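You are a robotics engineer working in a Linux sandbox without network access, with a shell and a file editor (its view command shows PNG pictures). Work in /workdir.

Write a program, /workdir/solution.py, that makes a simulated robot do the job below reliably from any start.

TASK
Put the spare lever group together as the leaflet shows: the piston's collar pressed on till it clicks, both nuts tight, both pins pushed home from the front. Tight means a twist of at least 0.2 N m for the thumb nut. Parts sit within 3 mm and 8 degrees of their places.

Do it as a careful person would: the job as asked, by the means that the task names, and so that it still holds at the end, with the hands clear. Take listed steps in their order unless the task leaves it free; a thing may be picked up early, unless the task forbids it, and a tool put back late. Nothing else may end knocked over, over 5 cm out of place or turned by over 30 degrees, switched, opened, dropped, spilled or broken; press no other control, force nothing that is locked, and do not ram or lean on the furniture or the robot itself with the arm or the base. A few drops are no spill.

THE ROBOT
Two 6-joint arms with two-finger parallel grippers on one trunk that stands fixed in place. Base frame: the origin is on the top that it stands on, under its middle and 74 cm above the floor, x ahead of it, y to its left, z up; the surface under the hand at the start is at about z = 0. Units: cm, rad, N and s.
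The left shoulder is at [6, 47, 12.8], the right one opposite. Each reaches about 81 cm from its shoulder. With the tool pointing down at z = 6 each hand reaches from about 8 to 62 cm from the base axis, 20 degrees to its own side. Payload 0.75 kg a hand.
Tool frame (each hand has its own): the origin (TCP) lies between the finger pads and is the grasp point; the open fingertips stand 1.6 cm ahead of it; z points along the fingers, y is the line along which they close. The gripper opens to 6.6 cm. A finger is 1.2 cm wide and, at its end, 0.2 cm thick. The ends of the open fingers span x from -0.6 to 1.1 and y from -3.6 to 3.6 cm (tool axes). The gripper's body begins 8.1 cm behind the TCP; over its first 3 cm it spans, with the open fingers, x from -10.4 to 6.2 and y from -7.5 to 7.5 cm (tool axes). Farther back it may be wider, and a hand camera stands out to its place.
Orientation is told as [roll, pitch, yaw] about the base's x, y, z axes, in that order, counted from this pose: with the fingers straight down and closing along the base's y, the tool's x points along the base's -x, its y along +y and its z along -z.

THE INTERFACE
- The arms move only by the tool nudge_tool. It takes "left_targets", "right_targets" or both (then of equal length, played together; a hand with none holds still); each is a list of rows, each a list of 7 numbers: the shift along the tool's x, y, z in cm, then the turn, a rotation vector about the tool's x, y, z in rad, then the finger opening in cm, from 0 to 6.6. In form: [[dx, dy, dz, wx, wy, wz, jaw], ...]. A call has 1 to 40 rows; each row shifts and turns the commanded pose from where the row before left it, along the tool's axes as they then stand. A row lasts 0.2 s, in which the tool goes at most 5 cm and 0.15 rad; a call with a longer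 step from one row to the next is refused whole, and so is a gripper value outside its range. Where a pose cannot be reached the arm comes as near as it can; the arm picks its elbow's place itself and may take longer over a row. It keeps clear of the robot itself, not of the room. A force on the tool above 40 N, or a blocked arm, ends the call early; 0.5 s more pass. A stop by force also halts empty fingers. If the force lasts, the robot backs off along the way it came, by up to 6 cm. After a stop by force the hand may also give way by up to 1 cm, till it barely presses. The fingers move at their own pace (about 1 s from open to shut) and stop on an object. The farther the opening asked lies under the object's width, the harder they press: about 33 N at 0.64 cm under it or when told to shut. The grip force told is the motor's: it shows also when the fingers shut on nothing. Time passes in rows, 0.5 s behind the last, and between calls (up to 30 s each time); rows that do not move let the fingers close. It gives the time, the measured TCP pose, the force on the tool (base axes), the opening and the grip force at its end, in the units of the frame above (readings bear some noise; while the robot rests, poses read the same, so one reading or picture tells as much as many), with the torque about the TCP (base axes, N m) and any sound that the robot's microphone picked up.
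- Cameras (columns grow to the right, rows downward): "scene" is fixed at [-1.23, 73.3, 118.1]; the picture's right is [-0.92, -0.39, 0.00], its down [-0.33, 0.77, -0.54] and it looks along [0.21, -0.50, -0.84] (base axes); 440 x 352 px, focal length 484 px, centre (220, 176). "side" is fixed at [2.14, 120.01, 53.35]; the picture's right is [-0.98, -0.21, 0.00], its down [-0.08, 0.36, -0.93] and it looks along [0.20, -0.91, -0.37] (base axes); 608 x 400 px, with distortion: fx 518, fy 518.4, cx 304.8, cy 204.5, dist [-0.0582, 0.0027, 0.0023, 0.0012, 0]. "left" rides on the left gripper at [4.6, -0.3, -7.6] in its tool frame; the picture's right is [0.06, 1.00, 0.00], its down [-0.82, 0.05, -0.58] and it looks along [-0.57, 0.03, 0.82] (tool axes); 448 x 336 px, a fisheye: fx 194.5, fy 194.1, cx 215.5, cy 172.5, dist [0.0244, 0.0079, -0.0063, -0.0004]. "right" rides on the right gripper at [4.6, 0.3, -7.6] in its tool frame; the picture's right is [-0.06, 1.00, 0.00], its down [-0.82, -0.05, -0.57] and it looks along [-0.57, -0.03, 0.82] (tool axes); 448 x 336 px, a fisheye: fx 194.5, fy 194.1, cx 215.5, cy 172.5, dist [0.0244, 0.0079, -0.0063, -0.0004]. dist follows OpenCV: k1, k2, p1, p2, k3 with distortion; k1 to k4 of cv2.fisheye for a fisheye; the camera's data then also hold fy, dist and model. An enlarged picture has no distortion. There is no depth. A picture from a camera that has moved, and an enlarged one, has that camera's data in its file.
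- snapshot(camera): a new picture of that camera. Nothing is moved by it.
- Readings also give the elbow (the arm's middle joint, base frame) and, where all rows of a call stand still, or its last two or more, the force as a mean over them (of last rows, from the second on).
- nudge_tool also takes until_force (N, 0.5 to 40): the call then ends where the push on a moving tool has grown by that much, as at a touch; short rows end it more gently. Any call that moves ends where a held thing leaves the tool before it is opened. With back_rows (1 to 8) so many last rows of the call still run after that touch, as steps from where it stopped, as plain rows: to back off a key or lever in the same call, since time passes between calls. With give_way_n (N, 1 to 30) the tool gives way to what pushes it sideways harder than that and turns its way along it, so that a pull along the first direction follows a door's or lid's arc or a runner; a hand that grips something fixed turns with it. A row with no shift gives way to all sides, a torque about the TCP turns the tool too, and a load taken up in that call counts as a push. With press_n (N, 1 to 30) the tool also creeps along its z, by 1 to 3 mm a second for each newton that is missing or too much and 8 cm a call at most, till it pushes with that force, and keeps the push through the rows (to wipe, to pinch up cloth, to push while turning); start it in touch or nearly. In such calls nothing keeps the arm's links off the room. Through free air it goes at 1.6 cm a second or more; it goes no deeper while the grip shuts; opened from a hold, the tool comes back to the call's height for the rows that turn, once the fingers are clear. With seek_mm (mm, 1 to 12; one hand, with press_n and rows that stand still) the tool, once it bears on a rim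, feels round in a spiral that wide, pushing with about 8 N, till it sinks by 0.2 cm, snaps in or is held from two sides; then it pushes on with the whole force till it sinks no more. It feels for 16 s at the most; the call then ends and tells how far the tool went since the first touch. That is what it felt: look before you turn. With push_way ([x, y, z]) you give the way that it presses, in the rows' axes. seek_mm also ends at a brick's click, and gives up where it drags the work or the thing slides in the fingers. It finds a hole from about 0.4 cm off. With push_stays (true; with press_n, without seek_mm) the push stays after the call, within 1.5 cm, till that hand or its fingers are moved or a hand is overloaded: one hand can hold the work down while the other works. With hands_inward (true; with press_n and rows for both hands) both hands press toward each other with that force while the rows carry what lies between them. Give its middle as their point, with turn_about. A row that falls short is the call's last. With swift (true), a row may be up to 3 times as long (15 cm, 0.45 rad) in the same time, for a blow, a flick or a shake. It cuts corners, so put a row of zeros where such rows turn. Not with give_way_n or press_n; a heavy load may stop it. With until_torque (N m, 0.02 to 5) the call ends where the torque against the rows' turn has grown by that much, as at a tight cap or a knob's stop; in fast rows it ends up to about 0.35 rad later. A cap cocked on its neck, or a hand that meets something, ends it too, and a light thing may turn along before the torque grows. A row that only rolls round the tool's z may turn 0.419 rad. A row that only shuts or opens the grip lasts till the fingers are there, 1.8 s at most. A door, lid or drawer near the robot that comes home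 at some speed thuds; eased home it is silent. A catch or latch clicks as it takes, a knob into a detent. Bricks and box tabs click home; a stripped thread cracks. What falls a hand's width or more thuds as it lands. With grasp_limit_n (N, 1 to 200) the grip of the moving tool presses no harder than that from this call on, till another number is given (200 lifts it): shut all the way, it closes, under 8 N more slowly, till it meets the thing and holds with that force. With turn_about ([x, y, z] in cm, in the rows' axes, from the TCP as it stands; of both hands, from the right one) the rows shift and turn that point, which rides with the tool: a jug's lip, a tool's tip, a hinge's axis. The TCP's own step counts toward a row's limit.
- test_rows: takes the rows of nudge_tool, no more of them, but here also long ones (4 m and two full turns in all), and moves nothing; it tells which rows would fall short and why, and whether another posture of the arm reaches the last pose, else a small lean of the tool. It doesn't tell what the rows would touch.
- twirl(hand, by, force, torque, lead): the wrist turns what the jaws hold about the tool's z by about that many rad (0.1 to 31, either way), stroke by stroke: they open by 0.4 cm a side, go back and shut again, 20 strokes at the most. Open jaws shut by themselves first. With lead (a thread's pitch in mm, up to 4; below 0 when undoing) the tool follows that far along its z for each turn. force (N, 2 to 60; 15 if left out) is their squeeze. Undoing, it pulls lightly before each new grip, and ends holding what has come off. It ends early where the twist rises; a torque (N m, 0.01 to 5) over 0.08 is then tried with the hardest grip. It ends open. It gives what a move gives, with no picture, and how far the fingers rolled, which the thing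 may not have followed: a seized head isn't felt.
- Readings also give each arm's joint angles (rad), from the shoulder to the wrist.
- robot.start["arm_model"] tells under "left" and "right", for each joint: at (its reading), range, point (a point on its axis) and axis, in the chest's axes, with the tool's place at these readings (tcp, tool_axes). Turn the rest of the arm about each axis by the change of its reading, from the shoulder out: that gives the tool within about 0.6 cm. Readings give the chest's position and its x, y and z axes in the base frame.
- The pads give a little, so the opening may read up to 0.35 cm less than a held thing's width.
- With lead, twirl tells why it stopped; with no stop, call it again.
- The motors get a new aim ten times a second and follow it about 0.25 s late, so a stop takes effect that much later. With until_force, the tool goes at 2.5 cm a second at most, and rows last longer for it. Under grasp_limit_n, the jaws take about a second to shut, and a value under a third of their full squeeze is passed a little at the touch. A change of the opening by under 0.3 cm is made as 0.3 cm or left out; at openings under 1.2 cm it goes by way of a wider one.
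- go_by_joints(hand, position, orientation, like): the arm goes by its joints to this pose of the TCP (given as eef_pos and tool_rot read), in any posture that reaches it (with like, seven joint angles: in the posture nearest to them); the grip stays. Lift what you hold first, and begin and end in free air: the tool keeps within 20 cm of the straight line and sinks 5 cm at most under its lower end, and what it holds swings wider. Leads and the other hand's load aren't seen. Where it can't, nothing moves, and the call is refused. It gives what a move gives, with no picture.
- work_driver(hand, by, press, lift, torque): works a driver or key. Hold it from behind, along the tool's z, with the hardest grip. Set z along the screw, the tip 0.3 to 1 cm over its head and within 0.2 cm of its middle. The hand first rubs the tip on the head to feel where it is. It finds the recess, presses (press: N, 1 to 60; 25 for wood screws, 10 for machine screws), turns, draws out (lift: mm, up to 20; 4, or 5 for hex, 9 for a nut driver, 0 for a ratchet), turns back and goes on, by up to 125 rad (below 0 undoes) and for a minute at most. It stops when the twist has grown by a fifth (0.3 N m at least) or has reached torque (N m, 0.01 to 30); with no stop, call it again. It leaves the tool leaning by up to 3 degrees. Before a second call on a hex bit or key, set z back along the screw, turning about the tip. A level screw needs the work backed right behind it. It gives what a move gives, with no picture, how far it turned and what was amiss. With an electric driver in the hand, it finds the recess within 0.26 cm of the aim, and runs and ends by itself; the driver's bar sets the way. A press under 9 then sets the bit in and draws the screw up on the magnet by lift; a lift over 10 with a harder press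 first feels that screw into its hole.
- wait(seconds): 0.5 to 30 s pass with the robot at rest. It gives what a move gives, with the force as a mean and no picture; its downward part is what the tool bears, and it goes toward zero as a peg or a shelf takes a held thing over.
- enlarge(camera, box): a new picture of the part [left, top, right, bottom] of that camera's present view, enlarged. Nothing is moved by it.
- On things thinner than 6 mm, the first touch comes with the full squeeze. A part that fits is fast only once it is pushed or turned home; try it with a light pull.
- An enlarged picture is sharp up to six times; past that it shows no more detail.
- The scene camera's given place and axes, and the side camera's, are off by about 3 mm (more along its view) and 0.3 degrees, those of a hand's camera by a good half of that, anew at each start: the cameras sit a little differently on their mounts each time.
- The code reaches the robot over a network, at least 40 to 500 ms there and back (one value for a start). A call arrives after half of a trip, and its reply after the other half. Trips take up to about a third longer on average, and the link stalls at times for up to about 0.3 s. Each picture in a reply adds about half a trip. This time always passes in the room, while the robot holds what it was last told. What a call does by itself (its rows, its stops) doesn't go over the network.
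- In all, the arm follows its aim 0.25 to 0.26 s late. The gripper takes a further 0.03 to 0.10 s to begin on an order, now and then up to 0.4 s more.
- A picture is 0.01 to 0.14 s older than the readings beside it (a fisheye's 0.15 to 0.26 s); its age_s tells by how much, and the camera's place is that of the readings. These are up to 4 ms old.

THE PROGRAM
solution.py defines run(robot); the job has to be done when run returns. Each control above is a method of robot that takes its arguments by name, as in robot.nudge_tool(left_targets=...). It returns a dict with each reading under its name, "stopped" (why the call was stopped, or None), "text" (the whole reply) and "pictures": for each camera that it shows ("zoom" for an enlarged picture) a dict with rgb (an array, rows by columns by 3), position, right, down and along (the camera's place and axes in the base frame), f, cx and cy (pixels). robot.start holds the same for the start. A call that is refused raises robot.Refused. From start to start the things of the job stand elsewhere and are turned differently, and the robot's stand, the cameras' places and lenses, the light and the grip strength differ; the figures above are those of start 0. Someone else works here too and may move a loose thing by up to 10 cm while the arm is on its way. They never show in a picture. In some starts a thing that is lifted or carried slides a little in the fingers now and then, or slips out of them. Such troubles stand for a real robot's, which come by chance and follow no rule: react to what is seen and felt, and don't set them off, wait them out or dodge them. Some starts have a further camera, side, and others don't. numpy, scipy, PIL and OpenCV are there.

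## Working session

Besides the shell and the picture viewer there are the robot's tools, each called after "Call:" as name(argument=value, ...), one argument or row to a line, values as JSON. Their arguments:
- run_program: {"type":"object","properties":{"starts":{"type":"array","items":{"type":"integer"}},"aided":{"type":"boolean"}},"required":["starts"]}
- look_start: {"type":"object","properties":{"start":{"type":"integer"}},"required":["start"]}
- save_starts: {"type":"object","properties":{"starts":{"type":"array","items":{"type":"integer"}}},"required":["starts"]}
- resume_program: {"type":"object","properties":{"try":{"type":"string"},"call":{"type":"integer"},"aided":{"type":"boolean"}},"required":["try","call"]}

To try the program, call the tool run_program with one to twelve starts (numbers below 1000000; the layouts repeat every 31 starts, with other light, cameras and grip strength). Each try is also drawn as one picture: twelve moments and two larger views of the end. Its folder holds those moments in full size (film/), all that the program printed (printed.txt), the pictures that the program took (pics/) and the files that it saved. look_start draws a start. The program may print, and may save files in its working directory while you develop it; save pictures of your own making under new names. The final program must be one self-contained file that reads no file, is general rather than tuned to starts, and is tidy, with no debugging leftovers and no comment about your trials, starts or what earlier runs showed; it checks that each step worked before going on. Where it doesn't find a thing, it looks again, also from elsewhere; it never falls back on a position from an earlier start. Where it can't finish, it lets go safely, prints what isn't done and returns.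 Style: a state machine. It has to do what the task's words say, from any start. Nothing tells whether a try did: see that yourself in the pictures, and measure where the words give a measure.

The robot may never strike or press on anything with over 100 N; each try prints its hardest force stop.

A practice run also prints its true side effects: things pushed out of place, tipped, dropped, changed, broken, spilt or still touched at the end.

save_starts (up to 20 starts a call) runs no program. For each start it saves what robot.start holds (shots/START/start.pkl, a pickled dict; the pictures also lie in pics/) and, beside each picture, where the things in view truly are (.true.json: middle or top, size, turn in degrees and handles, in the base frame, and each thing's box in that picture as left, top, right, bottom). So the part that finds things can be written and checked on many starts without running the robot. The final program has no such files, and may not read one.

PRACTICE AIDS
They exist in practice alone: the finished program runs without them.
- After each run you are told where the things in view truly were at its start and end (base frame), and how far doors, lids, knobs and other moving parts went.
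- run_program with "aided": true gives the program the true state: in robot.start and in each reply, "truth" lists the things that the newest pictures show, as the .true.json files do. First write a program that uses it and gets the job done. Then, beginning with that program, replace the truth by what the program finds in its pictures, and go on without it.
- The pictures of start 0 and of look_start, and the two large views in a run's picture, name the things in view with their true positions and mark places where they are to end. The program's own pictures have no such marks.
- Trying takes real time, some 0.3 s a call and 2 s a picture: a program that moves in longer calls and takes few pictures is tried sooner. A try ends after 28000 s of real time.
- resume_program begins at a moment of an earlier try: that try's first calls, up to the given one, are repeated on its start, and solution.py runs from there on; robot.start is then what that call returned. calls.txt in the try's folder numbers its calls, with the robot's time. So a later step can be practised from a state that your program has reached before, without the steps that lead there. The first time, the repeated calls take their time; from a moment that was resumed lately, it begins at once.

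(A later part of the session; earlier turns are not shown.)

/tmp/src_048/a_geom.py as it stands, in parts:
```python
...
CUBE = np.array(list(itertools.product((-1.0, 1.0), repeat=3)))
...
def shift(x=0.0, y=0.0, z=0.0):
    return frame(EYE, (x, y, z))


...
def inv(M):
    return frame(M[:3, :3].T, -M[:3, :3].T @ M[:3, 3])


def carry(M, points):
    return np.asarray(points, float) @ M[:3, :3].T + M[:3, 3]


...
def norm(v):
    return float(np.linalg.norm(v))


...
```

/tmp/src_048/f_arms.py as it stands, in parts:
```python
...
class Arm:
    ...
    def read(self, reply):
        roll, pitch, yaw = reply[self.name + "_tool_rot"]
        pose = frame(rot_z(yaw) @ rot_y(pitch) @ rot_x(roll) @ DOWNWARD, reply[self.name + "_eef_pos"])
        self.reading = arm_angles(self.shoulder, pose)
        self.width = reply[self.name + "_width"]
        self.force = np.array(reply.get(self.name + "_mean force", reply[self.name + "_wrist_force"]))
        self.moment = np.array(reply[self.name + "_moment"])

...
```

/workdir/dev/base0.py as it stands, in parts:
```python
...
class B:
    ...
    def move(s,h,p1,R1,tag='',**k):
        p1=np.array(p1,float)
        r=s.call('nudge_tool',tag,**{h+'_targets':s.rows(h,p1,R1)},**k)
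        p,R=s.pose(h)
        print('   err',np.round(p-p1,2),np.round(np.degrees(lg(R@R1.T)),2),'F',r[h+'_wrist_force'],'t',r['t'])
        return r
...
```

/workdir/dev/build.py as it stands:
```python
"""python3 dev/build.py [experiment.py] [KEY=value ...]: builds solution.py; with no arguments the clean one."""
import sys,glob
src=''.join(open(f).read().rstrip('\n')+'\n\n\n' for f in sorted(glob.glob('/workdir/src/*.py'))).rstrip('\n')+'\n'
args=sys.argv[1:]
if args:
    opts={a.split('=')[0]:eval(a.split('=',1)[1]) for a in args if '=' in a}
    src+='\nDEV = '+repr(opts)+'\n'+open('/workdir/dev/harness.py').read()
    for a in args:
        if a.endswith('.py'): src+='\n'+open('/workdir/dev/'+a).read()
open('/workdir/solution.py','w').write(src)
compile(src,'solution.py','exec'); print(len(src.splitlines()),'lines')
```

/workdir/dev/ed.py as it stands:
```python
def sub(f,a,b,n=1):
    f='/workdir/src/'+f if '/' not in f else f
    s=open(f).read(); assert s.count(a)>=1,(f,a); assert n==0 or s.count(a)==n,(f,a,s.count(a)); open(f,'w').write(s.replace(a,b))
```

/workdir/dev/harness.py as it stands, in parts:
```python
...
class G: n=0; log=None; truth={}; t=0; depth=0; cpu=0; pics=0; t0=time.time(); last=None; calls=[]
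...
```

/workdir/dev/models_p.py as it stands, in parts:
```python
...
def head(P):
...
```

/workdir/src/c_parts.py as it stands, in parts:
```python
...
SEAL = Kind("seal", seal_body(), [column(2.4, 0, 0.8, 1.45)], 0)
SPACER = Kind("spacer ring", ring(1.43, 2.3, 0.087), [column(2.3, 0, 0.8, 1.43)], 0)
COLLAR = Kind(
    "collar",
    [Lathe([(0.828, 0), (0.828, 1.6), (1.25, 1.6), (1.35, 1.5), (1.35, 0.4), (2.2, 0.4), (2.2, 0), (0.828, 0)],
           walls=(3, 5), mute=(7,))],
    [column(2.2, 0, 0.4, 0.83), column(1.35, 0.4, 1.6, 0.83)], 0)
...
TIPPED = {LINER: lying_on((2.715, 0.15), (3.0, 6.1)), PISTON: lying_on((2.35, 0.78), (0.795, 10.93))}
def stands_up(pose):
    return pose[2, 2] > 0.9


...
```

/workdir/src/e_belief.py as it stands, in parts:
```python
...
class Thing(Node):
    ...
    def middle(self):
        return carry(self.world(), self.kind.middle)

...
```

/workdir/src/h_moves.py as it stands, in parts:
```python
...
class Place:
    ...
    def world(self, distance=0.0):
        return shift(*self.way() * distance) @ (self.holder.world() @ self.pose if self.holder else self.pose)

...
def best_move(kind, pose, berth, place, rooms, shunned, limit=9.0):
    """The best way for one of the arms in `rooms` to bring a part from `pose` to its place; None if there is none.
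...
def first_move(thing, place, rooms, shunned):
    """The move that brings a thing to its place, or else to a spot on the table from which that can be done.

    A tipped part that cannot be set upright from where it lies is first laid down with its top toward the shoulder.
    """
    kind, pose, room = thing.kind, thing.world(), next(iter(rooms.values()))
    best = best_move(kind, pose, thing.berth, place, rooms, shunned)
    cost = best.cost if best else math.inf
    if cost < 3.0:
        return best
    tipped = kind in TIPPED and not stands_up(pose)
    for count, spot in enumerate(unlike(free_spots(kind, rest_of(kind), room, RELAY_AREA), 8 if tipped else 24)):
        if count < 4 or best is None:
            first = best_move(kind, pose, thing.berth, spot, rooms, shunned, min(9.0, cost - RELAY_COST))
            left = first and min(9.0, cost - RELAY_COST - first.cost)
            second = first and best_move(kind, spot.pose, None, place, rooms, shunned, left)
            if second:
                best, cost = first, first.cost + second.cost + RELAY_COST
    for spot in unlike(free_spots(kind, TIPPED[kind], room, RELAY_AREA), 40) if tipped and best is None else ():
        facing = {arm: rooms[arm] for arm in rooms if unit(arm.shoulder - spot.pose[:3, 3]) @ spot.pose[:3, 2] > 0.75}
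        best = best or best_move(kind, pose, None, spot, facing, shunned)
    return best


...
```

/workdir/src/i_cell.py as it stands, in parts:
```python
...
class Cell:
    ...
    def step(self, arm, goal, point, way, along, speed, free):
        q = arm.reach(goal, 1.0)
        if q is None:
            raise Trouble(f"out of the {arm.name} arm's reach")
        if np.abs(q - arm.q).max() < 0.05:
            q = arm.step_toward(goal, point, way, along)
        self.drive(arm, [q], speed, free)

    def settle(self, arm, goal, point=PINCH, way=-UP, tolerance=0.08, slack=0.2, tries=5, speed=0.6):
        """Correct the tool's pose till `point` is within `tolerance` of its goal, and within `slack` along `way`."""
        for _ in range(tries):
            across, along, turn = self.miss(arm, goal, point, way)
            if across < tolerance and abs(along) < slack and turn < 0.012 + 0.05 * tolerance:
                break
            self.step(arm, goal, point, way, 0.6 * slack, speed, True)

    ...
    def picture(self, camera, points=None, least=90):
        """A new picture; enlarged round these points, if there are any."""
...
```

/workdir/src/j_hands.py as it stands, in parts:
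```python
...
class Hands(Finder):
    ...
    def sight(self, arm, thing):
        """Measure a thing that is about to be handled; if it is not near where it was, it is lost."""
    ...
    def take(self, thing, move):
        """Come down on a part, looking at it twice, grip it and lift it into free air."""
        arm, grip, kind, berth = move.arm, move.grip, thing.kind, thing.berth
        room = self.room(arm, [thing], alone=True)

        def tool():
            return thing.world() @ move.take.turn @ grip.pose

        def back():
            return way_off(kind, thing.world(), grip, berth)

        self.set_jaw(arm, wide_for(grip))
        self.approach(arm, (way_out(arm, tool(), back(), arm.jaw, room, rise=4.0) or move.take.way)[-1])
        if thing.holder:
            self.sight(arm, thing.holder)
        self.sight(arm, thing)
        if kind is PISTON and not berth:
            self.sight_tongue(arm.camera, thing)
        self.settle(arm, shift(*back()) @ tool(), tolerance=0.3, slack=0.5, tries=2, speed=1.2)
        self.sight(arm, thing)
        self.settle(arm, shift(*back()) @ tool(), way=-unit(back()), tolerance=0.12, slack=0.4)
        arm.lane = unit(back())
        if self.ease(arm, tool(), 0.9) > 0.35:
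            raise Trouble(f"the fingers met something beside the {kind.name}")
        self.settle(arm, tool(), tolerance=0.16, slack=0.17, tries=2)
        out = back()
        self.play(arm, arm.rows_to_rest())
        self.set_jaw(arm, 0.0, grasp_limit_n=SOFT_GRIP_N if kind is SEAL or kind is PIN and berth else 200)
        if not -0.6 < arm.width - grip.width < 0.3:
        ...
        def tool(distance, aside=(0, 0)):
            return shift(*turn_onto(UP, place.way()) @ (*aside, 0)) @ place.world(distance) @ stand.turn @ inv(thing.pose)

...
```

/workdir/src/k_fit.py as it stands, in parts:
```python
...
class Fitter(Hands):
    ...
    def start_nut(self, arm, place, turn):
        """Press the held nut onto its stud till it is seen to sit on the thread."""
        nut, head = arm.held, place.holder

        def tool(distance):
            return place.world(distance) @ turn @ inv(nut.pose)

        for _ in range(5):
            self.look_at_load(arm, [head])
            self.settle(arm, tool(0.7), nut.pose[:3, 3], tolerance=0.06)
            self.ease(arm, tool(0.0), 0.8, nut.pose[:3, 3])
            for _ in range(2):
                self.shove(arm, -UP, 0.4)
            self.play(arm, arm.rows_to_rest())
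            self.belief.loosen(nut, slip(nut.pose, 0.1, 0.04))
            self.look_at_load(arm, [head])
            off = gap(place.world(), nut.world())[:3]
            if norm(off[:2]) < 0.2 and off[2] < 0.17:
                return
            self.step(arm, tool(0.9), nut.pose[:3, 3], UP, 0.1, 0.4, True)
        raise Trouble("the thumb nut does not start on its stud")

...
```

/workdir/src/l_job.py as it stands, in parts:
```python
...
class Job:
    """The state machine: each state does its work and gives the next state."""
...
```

View /workdir/runs/053_start48/film.png

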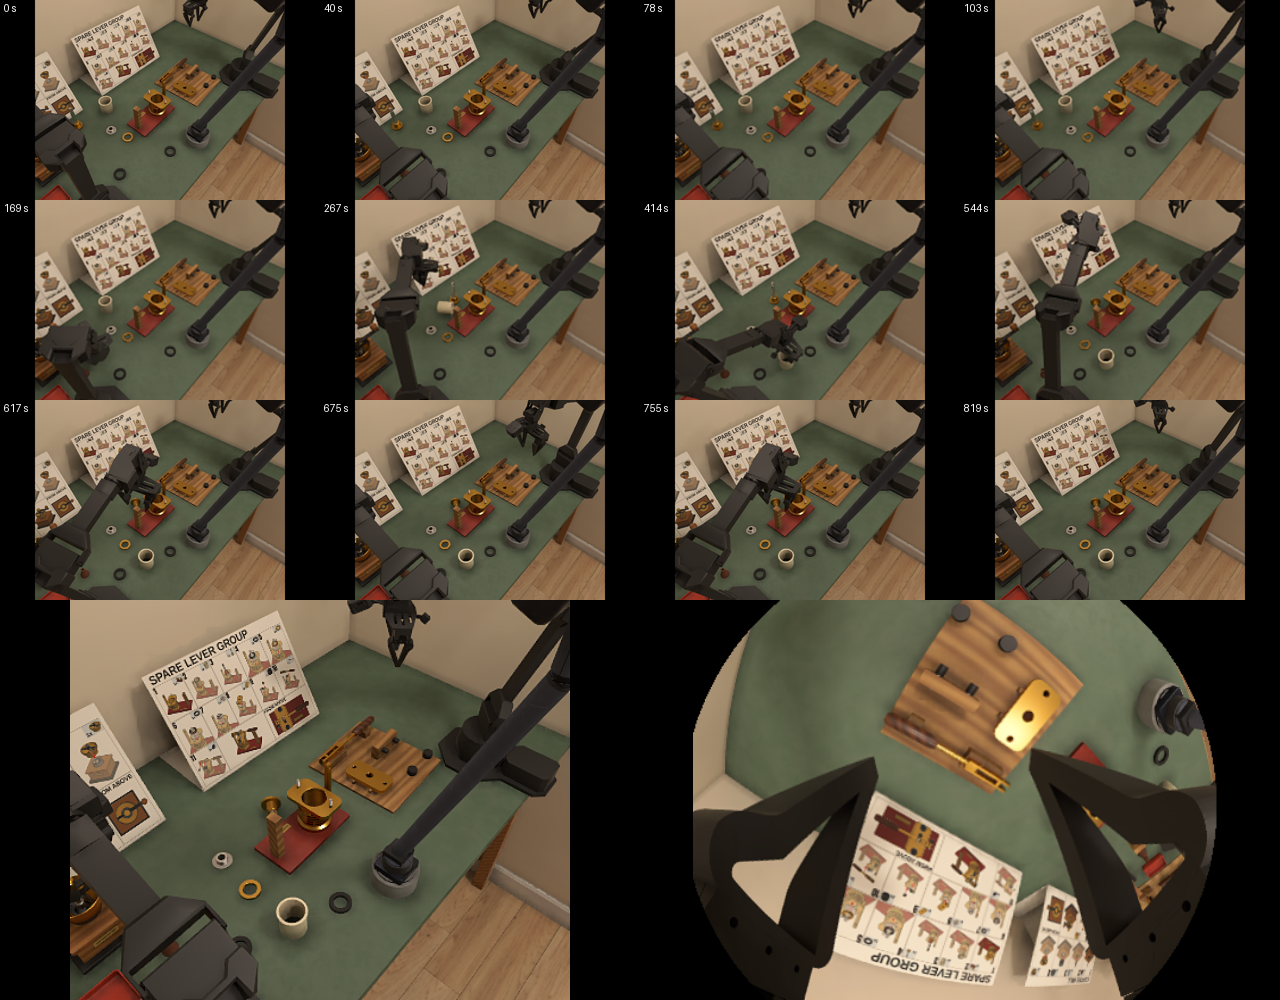

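```bash
cd /workdir && P=runs/053_start51; awk '$1>=205 && $1<=236' $P/log.txt | grep -a -E "see liner OK|STATE|PRINT|nudge|settled" | cut -c1-170 | head -48;  P=runs/053_start57; awk '$1>=355 && $1<=382' $P/log.txt | grep -a -E "see liner|STATE|PRINT|nudge|settled|find_load" | cut -c1-230 | head -48
```

```text
 206  269.9       see liner OK score 0.55 n 425 chi 4.3 off [-0.01  0.07 -0.08] [-0.1  0.3  0.3] sd 5.00 err [-0.14 -0.32 -0.03] tilt 87.2/87 yaw 135.4/-47.0 cpu 0.0
 206  269.9  STATE fetch | put the liner in | real 218 cpu 58
 207  280.4   . nudge l 1  pos [32.59 29.56 23.52] F [ 1.3 -1.   0.7] M [0.07 0.11 0.  ] w 6.57 0.1  
 208  286.0     . nudge l 24  pos [32.12 28.71 18.67] F [-6.9  2.2 -1.6] M [ 0.   -0.12  0.02] w 6.57 0.0  
 210  288.8     . nudge l 9  pos [33.97 31.02  8.24] F [-9.1  2.9  0.7] M [-0.05 -0.11  0.11] w 6.57 0.0  
 211  288.8      see liner OK score 0.64 n 363 chi 3.6 off [-0.08  0.05  0.06] [-0.8 -0.   0.1] sd 0.14 err [-0.14 -0.34 -0.03] tilt 87.1/87 yaw 135.0/-47.0 cpu 0.2
 212  290.6   . nudge l 3  pos [34.16 31.01  6.8 ] F [-4.1  1.6  2.9] M [-0.05  0.22 -0.01] w 6.57 0.1  
 212  290.6     settled across 0.04 along 0.27 turn 0.7 band [0.54 1.02 0.9  1.04 0.62 0.91]
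 214  290.6      see liner OK score 0.63 n 412 chi 2.6 off [1.21 0.13 0.78] [ 0.4 -0.  -1.2] sd 1.01 err [-0.11 -0.38 -0.02] tilt 87.1/87 yaw 136.2/-52.0 cpu 0.3
 215  293.3   . nudge l 4  pos [33.13 32.02  6.56] F [ 9.8 -3.  -1.9] M [-0.05  0.23 -0.02] w 6.57 0.0  
 215  293.3     settled across 0.09 along 0.01 turn 0.2 band [0.54 1.03 1.   1.   0.63 0.91]
 216  294.9    . nudge l 4  pos [33.11 32.05  5.72] F [ 0.4 -0.6  2.3] M [ 0.05  0.24 -0.03] w 6.57 0.0  
 217  296.4    . nudge l 4  pos [33.11 32.13  5.17] F [0.3 0.1 7.7] M [ 0.2   0.22 -0.08] w 6.59 0.7  
 218  297.9    . nudge l 4  pos [33.15 32.13  5.12] F [ 2.7  3.  24.1] M [ 0.41  0.88 -0.24] w 6.59 1.6  
 218  297.9  PRINT the fingers met something beside the liner
 218  297.9  STATE recover | put the liner in | real 233 cpu 62
 219  299.8   . nudge l 6  pos [32.79 32.34  8.64] F [-1.1  0.4 -5.1] M [ 0.02 -0.23  0.03] w 6.57 0.0  
 219  299.8  STATE fetch | put the liner in | real 234 cpu 62
 220  306.0   . nudge l 1  pos [32.92 32.3   8.83] F [ 1.8 -0.3 -4.3] M [-0.03 -0.16  0.01] w 6.57 0.0  
 221  308.4     . nudge l 8  pos [32.76 31.81 19.59] F [-9.   2.7 -2.8] M [-0.1  -0.14  0.08] w 6.57 0.0  
 223  310.1     . nudge l 3  pos [33.03 31.81 17.11] F [1.2 0.2 2.9] M [ 0.01  0.17 -0.01] w 6.57 0.1  
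 225  310.1      see liner OK score 0.59 n 261 chi 12.8 off [ 2.31 -0.13  1.35] [ 1.   0.5 -2.8] sd 1.00 err [-0.09 -0.36 -0.02] tilt 87.0/87 yaw 139.1/143.0 cpu 0.3
 226  315.1   . nudge l 16  pos [30.94 33.75  6.7 ] F [ 1.2 -1.4  2.8] M [ 0.01  0.2  -0.01] w 6.57 0.0  
 226  315.1     settled across 0.10 along 0.11 turn 0.3 band [0.81 1.03 1.06 1.06 0.73 1.23]
 227  315.1      see liner OK score 0.56 n 439 chi 12.0 off [ 0.16 -0.03  0.24] [-0.2 -0.1 -0.2] sd 0.12 err [-0.09 -0.3   0.08] tilt 87.0/87 yaw 139.2/144.0 cpu 0.2
 228  316.7   . nudge l 2  pos [30.73 33.93  6.55] F [ 9.4 -3.6 -2.6] M [-0.01  0.22  0.05] w 6.57 0.0  
 228  316.7     settled across 0.10 along 0.03 turn 0.4 band [0.81 1.01 1.06 1.06 0.73 1.23]
 229  318.2    . nudge l 4  pos [30.71 33.94  5.76] F [1.7 0.  3.5] M [0.07 0.18 0.02] w 6.57 0.0  
 230  319.8    . nudge l 4  pos [30.74 33.92  5.01] F [ 1.5 -0.1  4.3] M [0.03 0.2  0.02] w 6.57 0.1  
 231  321.3    . nudge l 4  pos [30.68 33.94  4.16] F [ 1.1 -0.1  4.3] M [ 0.04  0.22 -0.01] w 6.57 0.0  
 232  322.8    . nudge l 4  pos [30.67 33.98  3.51] F [ 2.5 -0.5  3.6] M [0.01 0.17 0.  ] w 6.57 0.1  
 232  322.8     settled across 0.08 along 0.06 turn 0.4 band [0.81 1.01 1.06 1.06 0.73 1.23]
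 233  323.8   . nudge l 1  pos [30.68 34.03  3.49] F [-4.   0.3 -0.9] M [-0.02 -0.12  0.02] w 6.57 0.1  
 234  325.4   . nudge l 1 {'grasp_limit_n': 200} pos [30.71 34.07  3.49] F [-1.2  1.2  0.5] M [-0.05 -0.02  0.01] w 5.29 33.0  
 234  325.4  PRINT no way to lift the liner
 234  325.4  STATE recover | put the liner in | real 251 cpu 69
 235  326.7   . nudge l 3  pos [30.72 34.06  3.49] F [-0.4  0.3 -0.2] M [-0.03 -0.02  0.01] w 5.29 32.7  
 236  328.6   . nudge l 6  pos [30.34 33.98  8.39] F [ -2.3  -0.5 -11.4] M [-0.45  0.18  0.17] w 5.29 32.8  
 236  328.6  PRINT FAILED liner found [([29.5, 33.5, 7.7], 88)]
 355  700.8     . nudge r 40  pos [  9.23 -30.3   18.29] F [0.4 0.4 3.3] M [-0.19  0.05 -0.12] w 6.6 0.2  
 356  702.2     . nudge r 3  pos [  8.87 -30.26  18.14] F [0.7 0.  4.3] M [-0.14  0.04 -0.07] w 6.6 0.2  
 358  704.8     . nudge r 6  pos [  6.52 -32.59  10.68] F [-1.1  8.2 -0.5] M [-0.18 -0.12  0.01] w 6.6 0.1  
 359  704.8      see liner OK score 0.63 n 396 chi 11.6 off [-0.16 -0.1  -0.3 ] [ 0.1  0.4 -1.5] sd 0.25 err [-0.11 -0.04 -0.02] tilt 86.9/87 yaw -78.5/98.0 cpu 0.3
 360  707.8   . nudge r 7  pos [  6.87 -32.36   6.28] F [0.2 0.4 4.9] M [-0.2  -0.08 -0.07] w 6.6 0.1  
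 360  707.8     settled across 0.18 along 0.16 turn 0.2 band [0.77 1.23 0.71 1.03 1.43 0.94]
 361  707.8      see liner OK score 0.65 n 467 chi 13.0 off [ 0.28 -0.08  0.2 ] [-0.2  0.2 -0.7] sd 0.11 err [-0.2   0.04  0.09] tilt 86.8/87 yaw -78.0/98.0 cpu 0.2
 362  709.5   . nudge r 2  pos [  6.88 -32.41   6.24] F [-0.3  0.6  5.3] M [-0.2  -0.06 -0.06] w 6.6 0.1  
 362  709.5  PRINT the right arm fell short
 362  709.5  STATE recover | put the liner in | real 463 cpu 141
 363  712.6    . nudge r 11  pos [  6.94 -32.54  12.01] F [ 0.1  2.2 -5.8] M [0.27 0.01 0.06] w 6.6 0.1  
 363  712.6  STATE fetch | put the liner in | real 465 cpu 141
 364  721.2   . nudge r 1  pos [  6.88 -32.47  12.18] F [ 0.9  2.8 -3.4] M [0.14 0.05 0.  ] w 6.6 0.1  
 366  730.4     . nudge r 39  pos [  7.49 -32.1   12.67] F [-0.7  2.1 -4.4] M [0.03 0.01 0.07] w 6.6 0.1  
 367  730.4      see liner REJECTED score 0.55 n 549 chi 60.3 off [-0.58 -0.    0.36] [ 1.7 -3.1  2.6] sd 0.12 err [-0.5   0.24  0.09] tilt 86.8/87 yaw -78.0/94.0 cpu 0.2
 368  730.4      see liner OK score 0.60 n 549 chi 5.4 off [-0.57 -0.06  0.47] [ 2.9 -2.6  2.7] sd 0.88 err [-0.08 -0.07  0.09] tilt 86.8/87 yaw -82.7/94.0 cpu 0.3
 369  734.1   . nudge r 7  pos [  8.13 -32.54   7.98] F [-1.4  0.3  4.5] M [-0.26 -0.04  0.05] w 6.6 0.1  
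 369  734.1     settled across 0.05 along -0.04 turn 0.4 band [0.76 1.21 0.66 1.04 1.42 1.09]
 370  734.1      see liner OK score 0.56 n 596 chi 3.1 off [ 0.02 -0.09 -0.04] [ 0.4  0.1 -0.2] sd 0.10 err [-0.15 -0.06  0.09] tilt 86.7/87 yaw -82.7/94.0 cpu 0.2
 370  734.1     settled across 0.12 along -0.03 turn 0.4 band [0.76 1.21 0.66 1.04 1.42 1.09]
 371  736.4    . nudge r 4  pos [  8.15 -32.56   7.17] F [-0.4  1.3  4.2] M [-0.26 -0.05  0.03] w 6.6 0.1  
 372  738.0    . nudge r 4  pos [  8.22 -32.53   6.35] F [-0.1 -2.4  3. ] M [-0.14  0.02 -0.02] w 6.6 0.1  
 373  739.7    . nudge r 4  pos [  8.19 -32.43   5.67] F [1.5 1.9 5.6] M [-0.26 -0.05  0.01] w 6.6 0.0  
 374  741.3    . nudge r 4  pos [  8.04 -32.59   4.75] F [1.1 1.1 4.7] M [-0.26  0.08 -0.05] w 6.6 0.0  
 375  742.7    . nudge r 3  pos [  8.   -32.52   4.07] F [-0.2 -0.1  3.9] M [-0.24  0.02 -0.08] w 6.6 0.0  
 376  744.4    . nudge r 4  pos [  7.98 -32.35   3.38] F [-0.4  1.4  6. ] M [-0.24  0.04 -0.08] w 6.6 0.1  
 376  744.4     settled across 0.16 along 0.07 turn 0.3 band [0.76 1.21 0.66 1.04 1.42 1.09]
 377  745.5   . nudge r 1  pos [  7.99 -32.35   3.37] F [-0.6 -2.  -2. ] M [ 0.25  0.09 -0.04] w 6.6 0.0  
 378  747.2   . nudge r 1 {'grasp_limit_n': 200} pos [  7.99 -32.36   3.38] F [0.1 0.2 0.3] M [-0.03  0.   -0.02] w 5.46 28.1  
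 379  751.0   . nudge r 15  pos [  7.99 -32.53  12.54] F [ 0.2  2.1 -7.1] M [0.23 0.   0.06] w 5.46 28.4  
 380  751.0     see liner REJECTED score 0.22 n 619 chi 22.0 off [-0.1   0.29  0.2 ] [ 0.7 -2.6  2.8] sd 0.16 err [-0.55 -0.11  0.05] tilt 86.8/87 yaw -52.4/86.0 cpu 0.3
 380  751.0   find_load(right)
 381  751.0  PRINT the liner is not seen in the hand
 381  751.0  STATE recover | put the liner in | real 493 cpu 151
 382  755.3   . nudge r 3  pos [  7.98 -32.45  12.62] F [ 0.8  2.3 -6.1] M [ 0.22 -0.05  0.04] w 5.46 27.6  
 382  755.3  PRINT FAILED liner found [([9.3, -33.1, 12.1], 87)]
```

```bash
cd /workdir && cat > /tmp/e4.py <<'E'
exec(open('dev/ed.py').read())
sub('j_hands.py','''        self.settle(arm, shift(*back()) @ tool(), tolerance=0.3, slack=0.5, tries=2, speed=1.2)
        self.sight(arm, thing)
''','''        for _ in range(5):
            self.settle(arm, shift(*back()) @ tool(), tolerance=0.3, slack=0.5, tries=2, speed=1.2)
            before = thing.middle()
            self.sight(arm, thing)
            if norm(thing.middle() - before) < 0.3:
                break
''')
sub('j_hands.py','"""Come down on a part, looking at it twice, grip it and lift it into free air."""','"""Come down on a part, looking at it till it is seen to lie still, grip it and lift it into free air."""')
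sub('h_moves.py','''    best = best_move(kind, pose, thing.berth, place, rooms, shunned)
    cost = best.cost if best else math.inf
    if cost < 3.0:
        return best
    tipped = kind in TIPPED and not stands_up(pose)
''','''    tipped = kind in TIPPED and not stands_up(pose)
    best = None if tipped else best_move(kind, pose, thing.berth, place, rooms, shunned)
    cost = best.cost if best else math.inf
    if cost < 3.0:
        return best
''')
E
python3 /tmp/e4.py; cat > dev/x9.py <<'E'
_check=Job.check
def check(self):
    cell,thing,arm=self.cell,self.step.thing,self.move.arm
    if thing.kind in (SEAL,SPACER,COLLAR):
        pic=cell.picture(arm.camera,carry(self.head.world(),CUBE*(4,4,3)+(0,0,8)))
        back=inv(arm.camera.world())
        pickle.dump((pic.rgb,pic.f,pic.centre,pic.lens,pic.dist,back@self.head.world(),thing.kind.name,thing.pose,inv(arm.camera.pose),arm.width),open(f'ring_{G.n}.pkl','wb'))
    return _check(self)
check.__name__='check'; Job.check=check
E
python3 dev/build.py x7.py x9.py tries=5
```

```text
2894 lines
```

Call:
run_program(
  starts=[62,65,66,70,74,79,82,86,88,89],
  aided=true,
)

```text
start 62: the program ran to its end; ended at 1636 s after 943 calls; force stops 0; side effects: none; picture: runs/054_start62/film.png
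truly, at the start (base frame, cm): spare group head middle [27.0, 6.0, 7.9], turned 89.0 degrees; cylinder liner middle [47.2, 15.1, 3.2], turned 58.0 degrees; piston middle [42.8, 34.7, 6.4], turned -104.0 degrees; piston seal middle [22.9, 31.2, 0.4], turned -112.0 degrees; piston seal middle [28.5, 39.6, 0.4], turned -136.0 degrees; spacer ring middle [39.2, 6.1, 0.4], turned 13.0 degrees; cylinder cover middle [29.2, -18.7, 2.3], turned -63.0 degrees; hand lever middle [42.4, -19.5, 3.9], turned -63.0 degrees; cross pin middle [36.0, -25.9, 3.4], turned -63.0 degrees; cross pin middle [38.2, -30.4, 3.4], turned -63.0 degrees; piston collar middle [34.5, 25.3, 0.8], turned -52.0 degrees; thumb nut middle [26.9, -29.9, 1.6], turned -63.0 degrees; thumb nut middle [31.8, -35.2, 1.6], turned 98.0 degrees; parts board middle [34.3, -23.4, 2.4], turned -63.0 degrees; lever group leaflet middle [64.3, 2.2, 13.3], turned -91.0 degrees; mill crank middle [41.6, 49.2, 16.3], turned -90.0 degrees
truly, at the end (base frame, cm): spare group head middle [27.0, 6.0, 7.9], turned 89.0 degrees; cylinder liner middle [27.0, 2.0, 6.4], turned 57.0 degrees; piston middle [27.0, 2.0, 9.4], turned 89.0 degrees; piston seal middle [27.0, 2.0, 5.8], turned -131.0 degrees; piston seal middle [27.0, 2.0, 4.2], turned -155.0 degrees; spacer ring middle [27.0, 2.0, 5.0], turned -4.0 degrees; cylinder cover middle [27.0, 2.0, 10.1], turned 89.0 degrees; hand lever middle [27.1, 7.3, 14.8], turned 88.0 degrees; cross pin middle [27.3, -2.9, 14.8], turned 88.0 degrees; cross pin middle [27.4, 1.9, 14.8], turned 81.0 degrees; piston collar middle [27.0, 2.0, 7.1], turned -84.0 degrees; thumb nut middle [31.6, 1.9, 11.4], turned 132.0 degrees; thumb nut middle [22.4, 2.1, 11.4], turned -143.0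 degrees; mill crank middle [41.6, 49.2, 16.3], turned -90.0 degrees; crank nut middle [41.6, 53.4, 16.3], turned -90.0 degrees; mill hopper middle [41.6, 53.4, 11.5], turned -90.0 degrees
[943] The lever group is put together.
calls 943 t 1635.9 real 1152 cpu 90

start 65: the program ran to its end; ended at 1467 s after 818 calls; force stops 0; side effects: none; picture: runs/054_start65/film.png
truly, at the start (base frame, cm): spare group head middle [36.1, -8.2, 7.9], turned -179.0 degrees; cylinder liner middle [37.7, 19.5, 3.2], turned 19.0 degrees; piston middle [47.2, 18.3, 6.4], turned -106.0 degrees; piston seal middle [18.4, 26.0, 0.4], turned -177.0 degrees; piston seal middle [25.3, 3.7, 0.4], turned -72.0 degrees; spacer ring middle [45.9, 10.0, 0.4], turned -158.0 degrees; cylinder cover middle [27.8, -27.5, 2.3], turned -93.0 degrees; hand lever middle [39.0, -34.7, 3.9], turned -93.0 degrees; cross pin middle [30.2, -37.1, 3.4], turned -93.0 degrees; cross pin middle [30.0, -42.1, 3.4], turned -93.0 degrees; piston collar middle [38.9, 2.8, 0.8], turned -80.0 degrees; thumb nut middle [20.4, -36.2, 1.6], turned -93.0 degrees; thumb nut middle [19.3, -43.9, 1.6], turned -27.0 degrees; crank nut middle [41.6, 43.4, 16.3], turned -90.0 degrees; mill crank middle [41.6, 39.2, 16.3], turned -90.0 degrees; mill hopper middle [41.6, 43.4, 11.5], turned -90.0 degrees
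truly, at the end (base frame, cm): spare group head middle [36.1, -8.2, 7.9], turned -179.0 degrees; cylinder liner middle [40.1, -8.1, 6.4], turned -114.0 degrees; piston middle [40.1, -8.1, 9.4], turned -178.0 degrees; piston seal middle [40.1, -8.2, 5.8], turned 68.0 degrees; piston seal middle [40.1, -8.2, 4.2], turned -93.0 degrees; spacer ring middle [40.1, -8.2, 5.0], turned 136.0 degrees; cylinder cover middle [40.1, -8.1, 10.1], turned -179.0 degrees; hand lever middle [34.6, -8.4, 14.8], turned -178.0 degrees; cross pin middle [44.9, -7.6, 14.8], turned -157.0 degrees; cross pin middle [40.0, -7.7, 14.8], turned -74.0 degrees; piston collar middle [40.1, -8.1, 7.1], turned -14.0 degrees; thumb nut middle [40.2, -12.8, 11.4], turned -116.0 degrees; thumb nut middle [40.0, -3.6, 11.4], turned 105.0 degrees; crank nut middle [41.6, 43.4, 16.3], turned -90.0 degrees; mill crank middle [41.6, 39.2, 16.3], turned -90.0 degrees; mill hopper middle [41.6, 43.4, 11.5], turned -90.0 degrees
[818] The lever group is put together.
calls 818 t 1466.5 real 1102 cpu 90

start 66: the program ran to its end; ended at 543 s after 544 calls; force stops 0; side effects: none; picture: runs/054_start66/film.png
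truly, at the start (base frame, cm): spare group head middle [30.5, 7.2, 7.9], turned -99.0 degrees; cylinder liner middle [44.3, 16.4, 3.2], turned -71.0 degrees; piston middle [49.2, 34.8, 6.4], turned -64.0 degrees; piston seal middle [23.7, 31.1, 0.4], turned 146.0 degrees; piston seal middle [17.0, 0.6, 0.4], turned -157.0 degrees; spacer ring middle [45.0, 5.6, 0.4], turned 44.0 degrees; cylinder cover middle [27.8, -16.8, 2.3], turned -109.0 degrees; hand lever middle [36.5, -26.8, 3.9], turned -109.0 degrees; cross pin middle [27.4, -26.8, 3.4], turned -109.0 degrees; cross pin middle [25.8, -31.5, 3.4], turned -109.0 degrees; piston collar middle [32.0, 26.3, 0.8], turned 108.0 degrees; thumb nut middle [18.2, -23.1, 1.6], turned -109.0 degrees; thumb nut middle [16.3, -28.8, 1.6], turned -109.0 degrees; parts board middle [28.0, -23.8, 2.4], turned -109.0 degrees; lever group leaflet middle [62.7, -1.2, 13.3], turned -91.0 degrees; mill crank middle [41.6, 49.2, 16.3], turned -90.0 degrees
truly, at the end (base frame, cm): spare group head middle [30.5, 7.2, 7.9], turned -99.0 degrees; cylinder liner middle [31.2, 11.2, 6.4], turned -77.0 degrees; piston middle [31.2, 11.2, 9.4], turned 83.0 degrees; piston seal middle [17.0, 0.6, 0.4], turned -157.0 degrees; spacer ring middle [33.6, 10.0, 10.9], turned 106.0 degrees; cylinder cover middle [27.8, -16.8, 2.3], turned -109.0 degrees; hand lever middle [36.5, -26.8, 3.9], turned -109.0 degrees; cross pin middle [27.4, -26.8, 3.4], turned -109.0 degrees; cross pin middle [25.8, -31.5, 3.4], turned -109.0 degrees; piston collar middle [32.0, 26.3, 0.8], turned 108.0 degrees; thumb nut middle [18.2, -23.1, 1.6], turned -109.0 degrees; thumb nut middle [16.3, -28.8, 1.6], turned -109.0 degrees; mill crank middle [41.6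, 49.2, 16.3], turned -90.0 degrees; crank nut middle [41.6, 53.4, 16.3], turned -90.0 degrees; mill hopper middle [41.6, 53.4, 11.5], turned -90.0 degrees; ring burr middle [41.6, 53.4, 8.0], turned -90.0 degrees
[208] T: put the spacer ring on: the left arm stopped in row 15 (left hand): the held thing left the tool; the 
[295] T: put the spacer ring on: not found: spacer ring
[377] T: put the spacer ring on: not found: spacer ring
[459] T: put the spacer ring on: not found: spacer ring
[542] T: put the spacer ring on: not found: spacer ring
[544] Not done: put the spacer ring on; put the second seal on; put the collar on; press the collar till it cli
calls 544 t 542.7 real 525 cpu 102

start 70: the program ran to its end; ended at 1311 s after 783 calls; force stops 0; side effects: none; picture: runs/054_start70/film.png
truly, at the start (base frame, cm): spare group head middle [31.2, -7.7, 7.9], turned -160.0 degrees; cylinder liner middle [23.8, 7.9, 3.2], turned -17.0 degrees; piston middle [44.5, 10.3, 6.4], turned 38.0 degrees; piston seal middle [27.3, 19.4, 0.4], turned -98.0 degrees; piston seal middle [23.2, 28.7, 0.4], turned -137.0 degrees; spacer ring middle [45.8, 28.9, 0.4], turned 135.0 degrees; cylinder cover middle [31.4, -28.0, 2.3], turned -94.0 degrees; hand lever middle [42.4, -35.3, 3.9], turned -94.0 degrees; cross pin middle [33.6, -37.7, 3.4], turned -94.0 degrees; cross pin middle [33.3, -42.6, 3.4], turned -94.0 degrees; piston collar middle [32.5, 12.3, 0.8], turned -111.0 degrees; thumb nut middle [23.8, -36.5, 1.6], turned -94.0 degrees; thumb nut middle [23.4, -42.5, 1.6], turned -94.0 degrees; crank nut middle [41.6, 43.4, 16.3], turned -90.0 degrees; mill crank middle [41.6, 39.2, 16.3], turned -90.0 degrees; mill hopper middle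 [41.6, 43.4, 11.5], turned -90.0 degrees
truly, at the end (base frame, cm): spare group head middle [31.2, -7.7, 7.9], turned -160.0 degrees; cylinder liner middle [34.9, -6.3, 6.4], turned -46.0 degrees; piston middle [34.9, -6.3, 9.4], turned 20.0 degrees; piston seal middle [34.9, -6.3, 5.8], turned 83.0 degrees; piston seal middle [34.9, -6.3, 4.2], turned 46.0 degrees; spacer ring middle [34.9, -6.3, 5.0], turned 14.0 degrees; cylinder cover middle [34.9, -6.3, 10.1], turned -160.0 degrees; hand lever middle [29.8, -8.2, 14.8], turned -160.0 degrees; cross pin middle [39.2, -4.2, 14.8], turned -150.0 degrees; cross pin middle [34.7, -5.9, 14.8], turned -150.0 degrees; piston collar middle [34.9, -6.3, 7.1], turned -144.0 degrees; thumb nut middle [33.3, -2.0, 11.4], turned -123.0 degrees; thumb nut middle [36.5, -10.6, 11.4], turned -11.0 degrees; crank nut middle [41.6, 43.4, 16.3], turned -90.0 degrees; mill crank middle [41.6, 39.2, 16.3], turned -90.0 degrees; mill hopper middle [41.6, 43.4, 11.5], turned -90.0 degrees
[783] The lever group is put together.
calls 783 t 1311.0 real 1042 cpu 85

start 74: the program ran to its end; ended at 1597 s after 969 calls; force stops 0; side effects: none; picture: runs/054_start74/film.png
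truly, at the start (base frame, cm): spare group head middle [39.3, 6.4, 7.9], turned -74.0 degrees; cylinder liner middle [29.6, 23.5, 3.2], turned 173.0 degrees; piston middle [46.1, 31.8, 6.4], turned -139.0 degrees; piston seal middle [29.0, 37.8, 0.4], turned 118.0 degrees; piston seal middle [9.7, 15.1, 0.4], turned 73.0 degrees; spacer ring middle [24.2, 12.1, 0.4], turned -131.0 degrees; cylinder cover middle [28.6, -12.9, 2.3], turned -91.0 degrees; hand lever middle [40.0, -19.7, 3.9], turned -91.0 degrees; cross pin middle [31.4, -22.5, 3.4], turned -91.0 degrees; cross pin middle [31.3, -27.5, 3.4], turned -91.0 degrees; piston collar middle [40.7, 24.3, 0.8], turned -97.0 degrees; thumb nut middle [20.0, -21.4, 1.6], turned 146.0 degrees; thumb nut middle [21.4, -27.8, 1.6], turned -91.0 degrees; parts board middle [31.0, -19.5, 2.4], turned -91.0 degrees; lever group leaflet middle [62.0, 0.5, 13.3], turned -85.0 degrees; mill crank middle [41.6, 49.2, 16.3], turned -90.0 degrees
truly, at the end (base frame, cm): spare group head middle [39.3, 6.4, 7.9], turned -74.0 degrees; cylinder liner middle [38.2, 10.2, 6.4], turned 146.0 degrees; piston middle [38.2, 10.2, 9.4], turned 106.0 degrees; piston seal middle [38.2, 10.2, 4.2], turned 58.0 degrees; piston seal middle [38.2, 10.2, 5.8], turned 80.0 degrees; spacer ring middle [38.2, 10.1, 5.0], turned -174.0 degrees; cylinder cover middle [38.1, 10.2, 10.1], turned -74.0 degrees; hand lever middle [39.7, 4.9, 14.8], turned -74.0 degrees; cross pin middle [36.5, 14.7, 14.8], turned -72.0 degrees; cross pin middle [37.8, 10.0, 14.8], turned -69.0 degrees; piston collar middle [38.2, 10.2, 7.1], turned -82.0 degrees; thumb nut middle [33.7, 9.0, 11.4], turned 119.0 degrees; thumb nut middle [42.6, 11.5, 11.4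], turned 78.0 degrees; mill crank middle [41.6, 49.2, 16.3], turned -90.0 degrees; crank nut middle [41.6, 53.4, 16.3], turned -90.0 degrees; mill hopper middle [41.6, 53.4, 11.5], turned -90.0 degrees
[969] The lever group is put together.
calls 969 t 1597.4 real 1159 cpu 99

start 79: the program ran to its end; ended at 1646 s after 815 calls; force stops 0; side effects: none; picture: runs/054_start79/film.png
truly, at the start (base frame, cm): spare group head middle [22.6, 3.9, 7.9], turned 92.0 degrees; cylinder liner middle [41.3, 14.6, 3.2], turned -15.0 degrees; piston middle [43.5, 29.8, 6.4], turned -131.0 degrees; piston seal middle [4.6, 12.2, 0.4], turned 91.0 degrees; piston seal middle [12.6, 32.5, 0.4], turned -155.0 degrees; spacer ring middle [22.5, 19.1, 0.4], turned -83.0 degrees; cylinder cover middle [21.5, -19.0, 2.3], turned -87.0 degrees; hand lever middle [33.4, -24.9, 3.9], turned -87.0 degrees; cross pin middle [24.9, -28.3, 3.4], turned -87.0 degrees; cross pin middle [25.2, -33.3, 3.4], turned -87.0 degrees; piston collar middle [30.7, 21.3, 0.8], turned -120.0 degrees; thumb nut middle [15.0, -28.4, 1.6], turned -87.0 degrees; thumb nut middle [15.6, -36.2, 1.6], turned 148.0 degrees; crank nut middle [36.6, 48.4, 16.3], turned -90.0 degrees; mill crank middle [36.6, 44.2, 16.3], turned -90.0 degrees; mill hopper middle [36.6, 48.4, 11.5], turned -90.0 degrees
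truly, at the end (base frame, cm): spare group head middle [22.6, 3.9, 7.9], turned 92.0 degrees; cylinder liner middle [22.8, -0.1, 6.4], turned -27.0 degrees; piston middle [22.8, -0.1, 9.4], turned 92.0 degrees; piston seal middle [22.8, -0.1, 4.2], turned -155.0 degrees; piston seal middle [22.8, -0.1, 5.8], turned -2.0 degrees; spacer ring middle [22.7, 0.0, 5.0], turned -66.0 degrees; cylinder cover middle [22.8, 0.0, 10.1], turned -88.0 degrees; hand lever middle [22.6, 5.3, 14.8], turned 92.0 degrees; cross pin middle [23.3, -4.9, 14.8], turned 91.0 degrees; cross pin middle [23.2, -0.1, 14.8], turned 95.0 degrees; piston collar middle [22.8, -0.1, 7.1], turned -147.0 degrees; thumb nut middle [27.4, 0.1, 11.4], turned 113.0 degrees; thumb nut middle [18.2, -0.3, 11.4], turned -25.0 degrees; crank nut middle [36.6, 48.4, 16.3], turned -90.0 degrees; mill crank middle [36.6, 44.2, 16.3], turned -90.0 degrees; mill hopper middle [36.6, 48.4, 11.5], turned -90.0 degrees
[765] T: put a pin in: no way to lift the pin
[815] The lever group is put together.
calls 815 t 1646.2 real 1144 cpu 84

start 82: the program ran to its end; ended at 159 s after 123 calls; force stops 0; side effects: none; picture: runs/054_start82/film.png
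truly, at the start (base frame, cm): spare group head middle [21.5, 3.7, 7.9], turned -75.0 degrees; cylinder liner middle [32.3, 29.1, 3.2], turned -88.0 degrees; piston middle [47.3, 26.7, 6.4], turned -85.0 degrees; piston seal middle [46.4, 9.0, 0.4], turned 91.0 degrees; piston seal middle [41.4, -2.0, 0.4], turned -14.0 degrees; spacer ring middle [16.1, 26.2, 0.4], turned 98.0 degrees; cylinder cover middle [32.5, -18.1, 2.3], turned -89.0 degrees; hand lever middle [44.1, -24.5, 3.9], turned -89.0 degrees; cross pin middle [35.5, -27.5, 3.4], turned -89.0 degrees; cross pin middle [35.6, -32.5, 3.4], turned -89.0 degrees; piston collar middle [38.5, 10.5, 0.8], turned -89.0 degrees; thumb nut middle [25.6, -27.2, 1.6], turned -89.0 degrees; thumb nut middle [25.7, -33.2, 1.6], turned -89.0 degrees; parts board middle [35.1, -24.5, 2.4], turned -89.0 degrees; lever group leaflet middle [63.9, -3.4, 13.3], turned -91.0 degrees
truly, at the end (base frame, cm): spare group head middle [21.5, 3.7, 7.9], turned -75.0 degrees; cylinder liner middle [40.1, 31.6, 3.2], turned -84.0 degrees; piston middle [47.3, 26.7, 6.4], turned -85.0 degrees; piston seal middle [46.4, 9.0, 0.4], turned 91.0 degrees; piston seal middle [41.4, -2.0, 0.4], turned -14.0 degrees; spacer ring middle [16.1, 26.2, 0.4], turned 98.0 degrees; cylinder cover middle [32.5, -18.1, 2.3], turned -89.0 degrees; hand lever middle [44.1, -24.5, 3.9], turned -89.0 degrees; cross pin middle [35.5, -27.5, 3.4], turned -89.0 degrees; cross pin middle [35.6, -32.5, 3.4], turned -89.0 degrees; piston collar middle [38.5, 10.5, 0.8], turned -89.0 degrees; thumb nut middle [25.6, -27.2, 1.6], turned -89.0 degrees; thumb nut middle [25.7, -33.2, 1.6], turned -89.0 degrees; mill crank middle [41.6, 49.2, 16.3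], turned -90.0 degrees; crank nut middle [41.6, 53.4, 16.3], turned -90.0 degrees; mill hopper middle [41.6, 53.4, 11.5], turned -90.0 degrees
[101] T: put the liner in: the liner is not where it was
[121] T: put the liner in: no grip for the liner
[121] T: put the liner in: no grip for the liner
[121] T: put the liner in: no grip for the liner
[121] T: put the liner in: no grip for the liner
[123] Not done: put the liner in; put the piston in; put the first seal on; put the spacer ring on; put the sec
calls 123 t 159.4 real 277 cpu 95

start 86: the program ran to its end; ended at 1541 s after 872 calls; force stops 0; side effects: none; picture: runs/054_start86/film.png
truly, at the start (base frame, cm): spare group head middle [34.7, -3.8, 7.9], turned -90.0 degrees; cylinder liner middle [46.8, -2.1, 3.2], turned -136.0 degrees; piston middle [48.5, 20.4, 6.4], turned -105.0 degrees; piston seal middle [46.8, 7.7, 0.4], turned -82.0 degrees; piston seal middle [19.0, -8.4, 0.4], turned -43.0 degrees; spacer ring middle [30.5, 23.7, 0.4], turned 90.0 degrees; cylinder cover middle [29.0, -24.5, 2.3], turned -96.0 degrees; hand lever middle [39.8, -32.1, 3.9], turned -96.0 degrees; cross pin middle [30.9, -34.2, 3.4], turned -96.0 degrees; cross pin middle [30.5, -39.2, 3.4], turned -96.0 degrees; piston collar middle [40.6, 18.2, 0.8], turned -119.0 degrees; thumb nut middle [21.2, -32.7, 1.6], turned -96.0 degrees; thumb nut middle [20.6, -38.7, 1.6], turned -96.0 degrees; crank nut middle [41.6, 43.4, 16.3], turned -90.0 degrees; mill hopper middle [41.6, 43.4, 11.5], turned -90.0 degrees; mill crank middle [41.6, 39.2, 16.3], turned -90.0 degrees
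truly, at the end (base frame, cm): spare group head middle [34.7, -3.8, 7.9], turned -90.0 degrees; cylinder liner middle [34.7, 0.2, 6.4], turned 180.0 degrees; piston middle [34.7, 0.2, 9.4], turned -89.0 degrees; piston seal middle [34.7, 0.2, 4.2], turned -112.0 degrees; piston seal middle [34.7, 0.2, 5.8], turned -105.0 degrees; spacer ring middle [34.7, 0.1, 5.0], turned -134.0 degrees; cylinder cover middle [34.7, 0.1, 10.1], turned -90.0 degrees; hand lever middle [34.7, -5.3, 14.8], turned -90.0 degrees; cross pin middle [34.3, 4.9, 14.8], turned -87.0 degrees; cross pin middle [34.3, 0.1, 14.8], turned -84.0 degrees; piston collar middle [34.7, 0.2, 7.1], turned -146.0 degrees; thumb nut middle [30.1, 0.2, 11.4], turned -145.0 degrees; thumb nut middle [39.3, 0.2, 11.4], turned 48.0 degrees; crank nut middle [41.6, 43.4, 16.3], turned -90.0 degrees; mill crank middle [41.6, 39.2, 16.3], turned -90.0 degrees; mill hopper middle [41.6, 43.4, 11.5], turned -90.0 degrees
[449] T: run a thumb nut down: the fingers met something beside the thumb nut
[872] The lever group is put together.
calls 872 t 1541.2 real 1160 cpu 86

start 88: the program ran to its end; ended at 1394 s after 855 calls; force stops 0; side effects: none; picture: runs/054_start88/film.png
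truly, at the start (base frame, cm): spare group head middle [30.5, 3.4, 7.9], turned -97.0 degrees; cylinder liner middle [40.3, 21.3, 3.2], turned -108.0 degrees; piston middle [43.4, 34.2, 6.4], turned 19.0 degrees; piston seal middle [14.7, 12.0, 0.4], turned 95.0 degrees; piston seal middle [13.2, 26.6, 0.4], turned -2.0 degrees; spacer ring middle [26.4, 35.5, 0.4], turned -110.0 degrees; cylinder cover middle [27.0, -18.6, 2.3], turned -90.0 degrees; hand lever middle [38.5, -25.2, 3.9], turned -90.0 degrees; cross pin middle [29.9, -28.1, 3.4], turned -90.0 degrees; cross pin middle [29.9, -33.1, 3.4], turned -90.0 degrees; piston collar middle [24.8, 23.4, 0.8], turned -59.0 degrees; thumb nut middle [20.0, -27.6, 1.6], turned -90.0 degrees; thumb nut middle [20.0, -33.6, 1.6], turned -90.0 degrees; mill crank middle [36.6, 49.2, 16.3], turned -90.0 degrees; crank nut middle [36.6, 53.4, 16.3], turned -90.0 degrees; mill hopper middle [36.6, 53.4, 11.5], turned -90.0 degrees
truly, at the end (base frame, cm): spare group head middle [30.5, 3.4, 7.9], turned -97.0 degrees; cylinder liner middle [31.0, 7.3, 6.4], turned -7.0 degrees; piston middle [31.0, 7.3, 9.4], turned -97.0 degrees; piston seal middle [31.0, 7.3, 5.8], turned 104.0 degrees; piston seal middle [31.0, 7.3, 4.2], turned 150.0 degrees; spacer ring middle [31.0, 7.3, 5.0], turned -147.0 degrees; cylinder cover middle [31.0, 7.3, 10.1], turned 83.0 degrees; hand lever middle [30.3, 1.9, 14.8], turned -97.0 degrees; cross pin middle [31.2, 12.1, 14.8], turned -94.0 degrees; cross pin middle [30.5, 7.3, 14.8], turned -91.0 degrees; piston collar middle [31.0, 7.3, 7.1], turned -63.0 degrees; thumb nut middle [26.4, 7.9, 11.4], turned -148.0 degrees; thumb nut middle [35.6, 6.8, 11.4], turned 89.0 degrees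; mill crank middle [36.6, 49.2, 16.3], turned -90.0 degrees; crank nut middle [36.6, 53.4, 16.3], turned -90.0 degrees; mill hopper middle [36.6, 53.4, 11.5], turned -90.0 degrees
[855] The lever group is put together.
calls 855 t 1394.2 real 1089 cpu 101

start 89: the program ran to its end; ended at 1552 s after 876 calls; force stops 0; side effects: none; picture: runs/054_start89/film.png
truly, at the start (base frame, cm): spare group head middle [27.1, -0.5, 7.9], turned 177.0 degrees; cylinder liner middle [41.5, 16.3, 3.2], turned 63.0 degrees; piston middle [42.5, 25.5, 6.4], turned -111.0 degrees; piston seal middle [23.5, 39.2, 0.4], turned -142.0 degrees; piston seal middle [16.3, 16.6, 0.4], turned -166.0 degrees; spacer ring middle [30.7, 26.1, 0.4], turned 108.0 degrees; cylinder cover middle [25.3, -17.4, 2.3], turned -88.0 degrees; hand lever middle [37.0, -23.6, 3.9], turned -88.0 degrees; cross pin middle [28.4, -26.8, 3.4], turned -88.0 degrees; cross pin middle [28.6, -31.8, 3.4], turned -88.0 degrees; piston collar middle [30.9, 12.6, 0.8], turned 46.0 degrees; thumb nut middle [19.6, -25.0, 1.6], turned 177.0 degrees; thumb nut middle [20.0, -34.3, 1.6], turned -102.0 degrees; parts board middle [28.0, -23.8, 2.4], turned -88.0 degrees; lever group leaflet middle [59.2, 3.4, 13.3], turned -90.0 degrees
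truly, at the end (base frame, cm): spare group head middle [27.1, -0.5, 7.9], turned 177.0 degrees; cylinder liner middle [31.0, -0.7, 6.4], turned 77.0 degrees; piston middle [31.0, -0.7, 9.4], turned 178.0 degrees; piston seal middle [31.0, -0.7, 4.2], turned 101.0 degrees; piston seal middle [31.0, -0.7, 5.8], turned -103.0 degrees; spacer ring middle [31.0, -0.6, 5.0], turned 136.0 degrees; cylinder cover middle [31.0, -0.7, 10.1], turned 177.0 degrees; hand lever middle [25.6, -0.5, 14.8], turned 177.0 degrees; cross pin middle [35.8, -0.5, 14.8], turned -179.0 degrees; cross pin middle [31.0, -0.3, 14.8], turned 178.0 degrees; piston collar middle [31.0, -0.7, 7.1], turned 44.0 degrees; thumb nut middle [31.3, 3.9, 11.4], turned 111.0 degrees; thumb nut middle [30.8, -5.3, 11.4], turned -114.0 degrees; mill crank middle [36.6, 49.2, 16.3], turned -90.0 degrees; crank nut middle [36.6, 53.4, 16.3], turned -90.0 degrees; mill hopper middle [36.6, 53.4, 11.5], turned -90.0 degrees
[876] The lever group is put together.
calls 876 t 1551.6 real 1177 cpu 122
```

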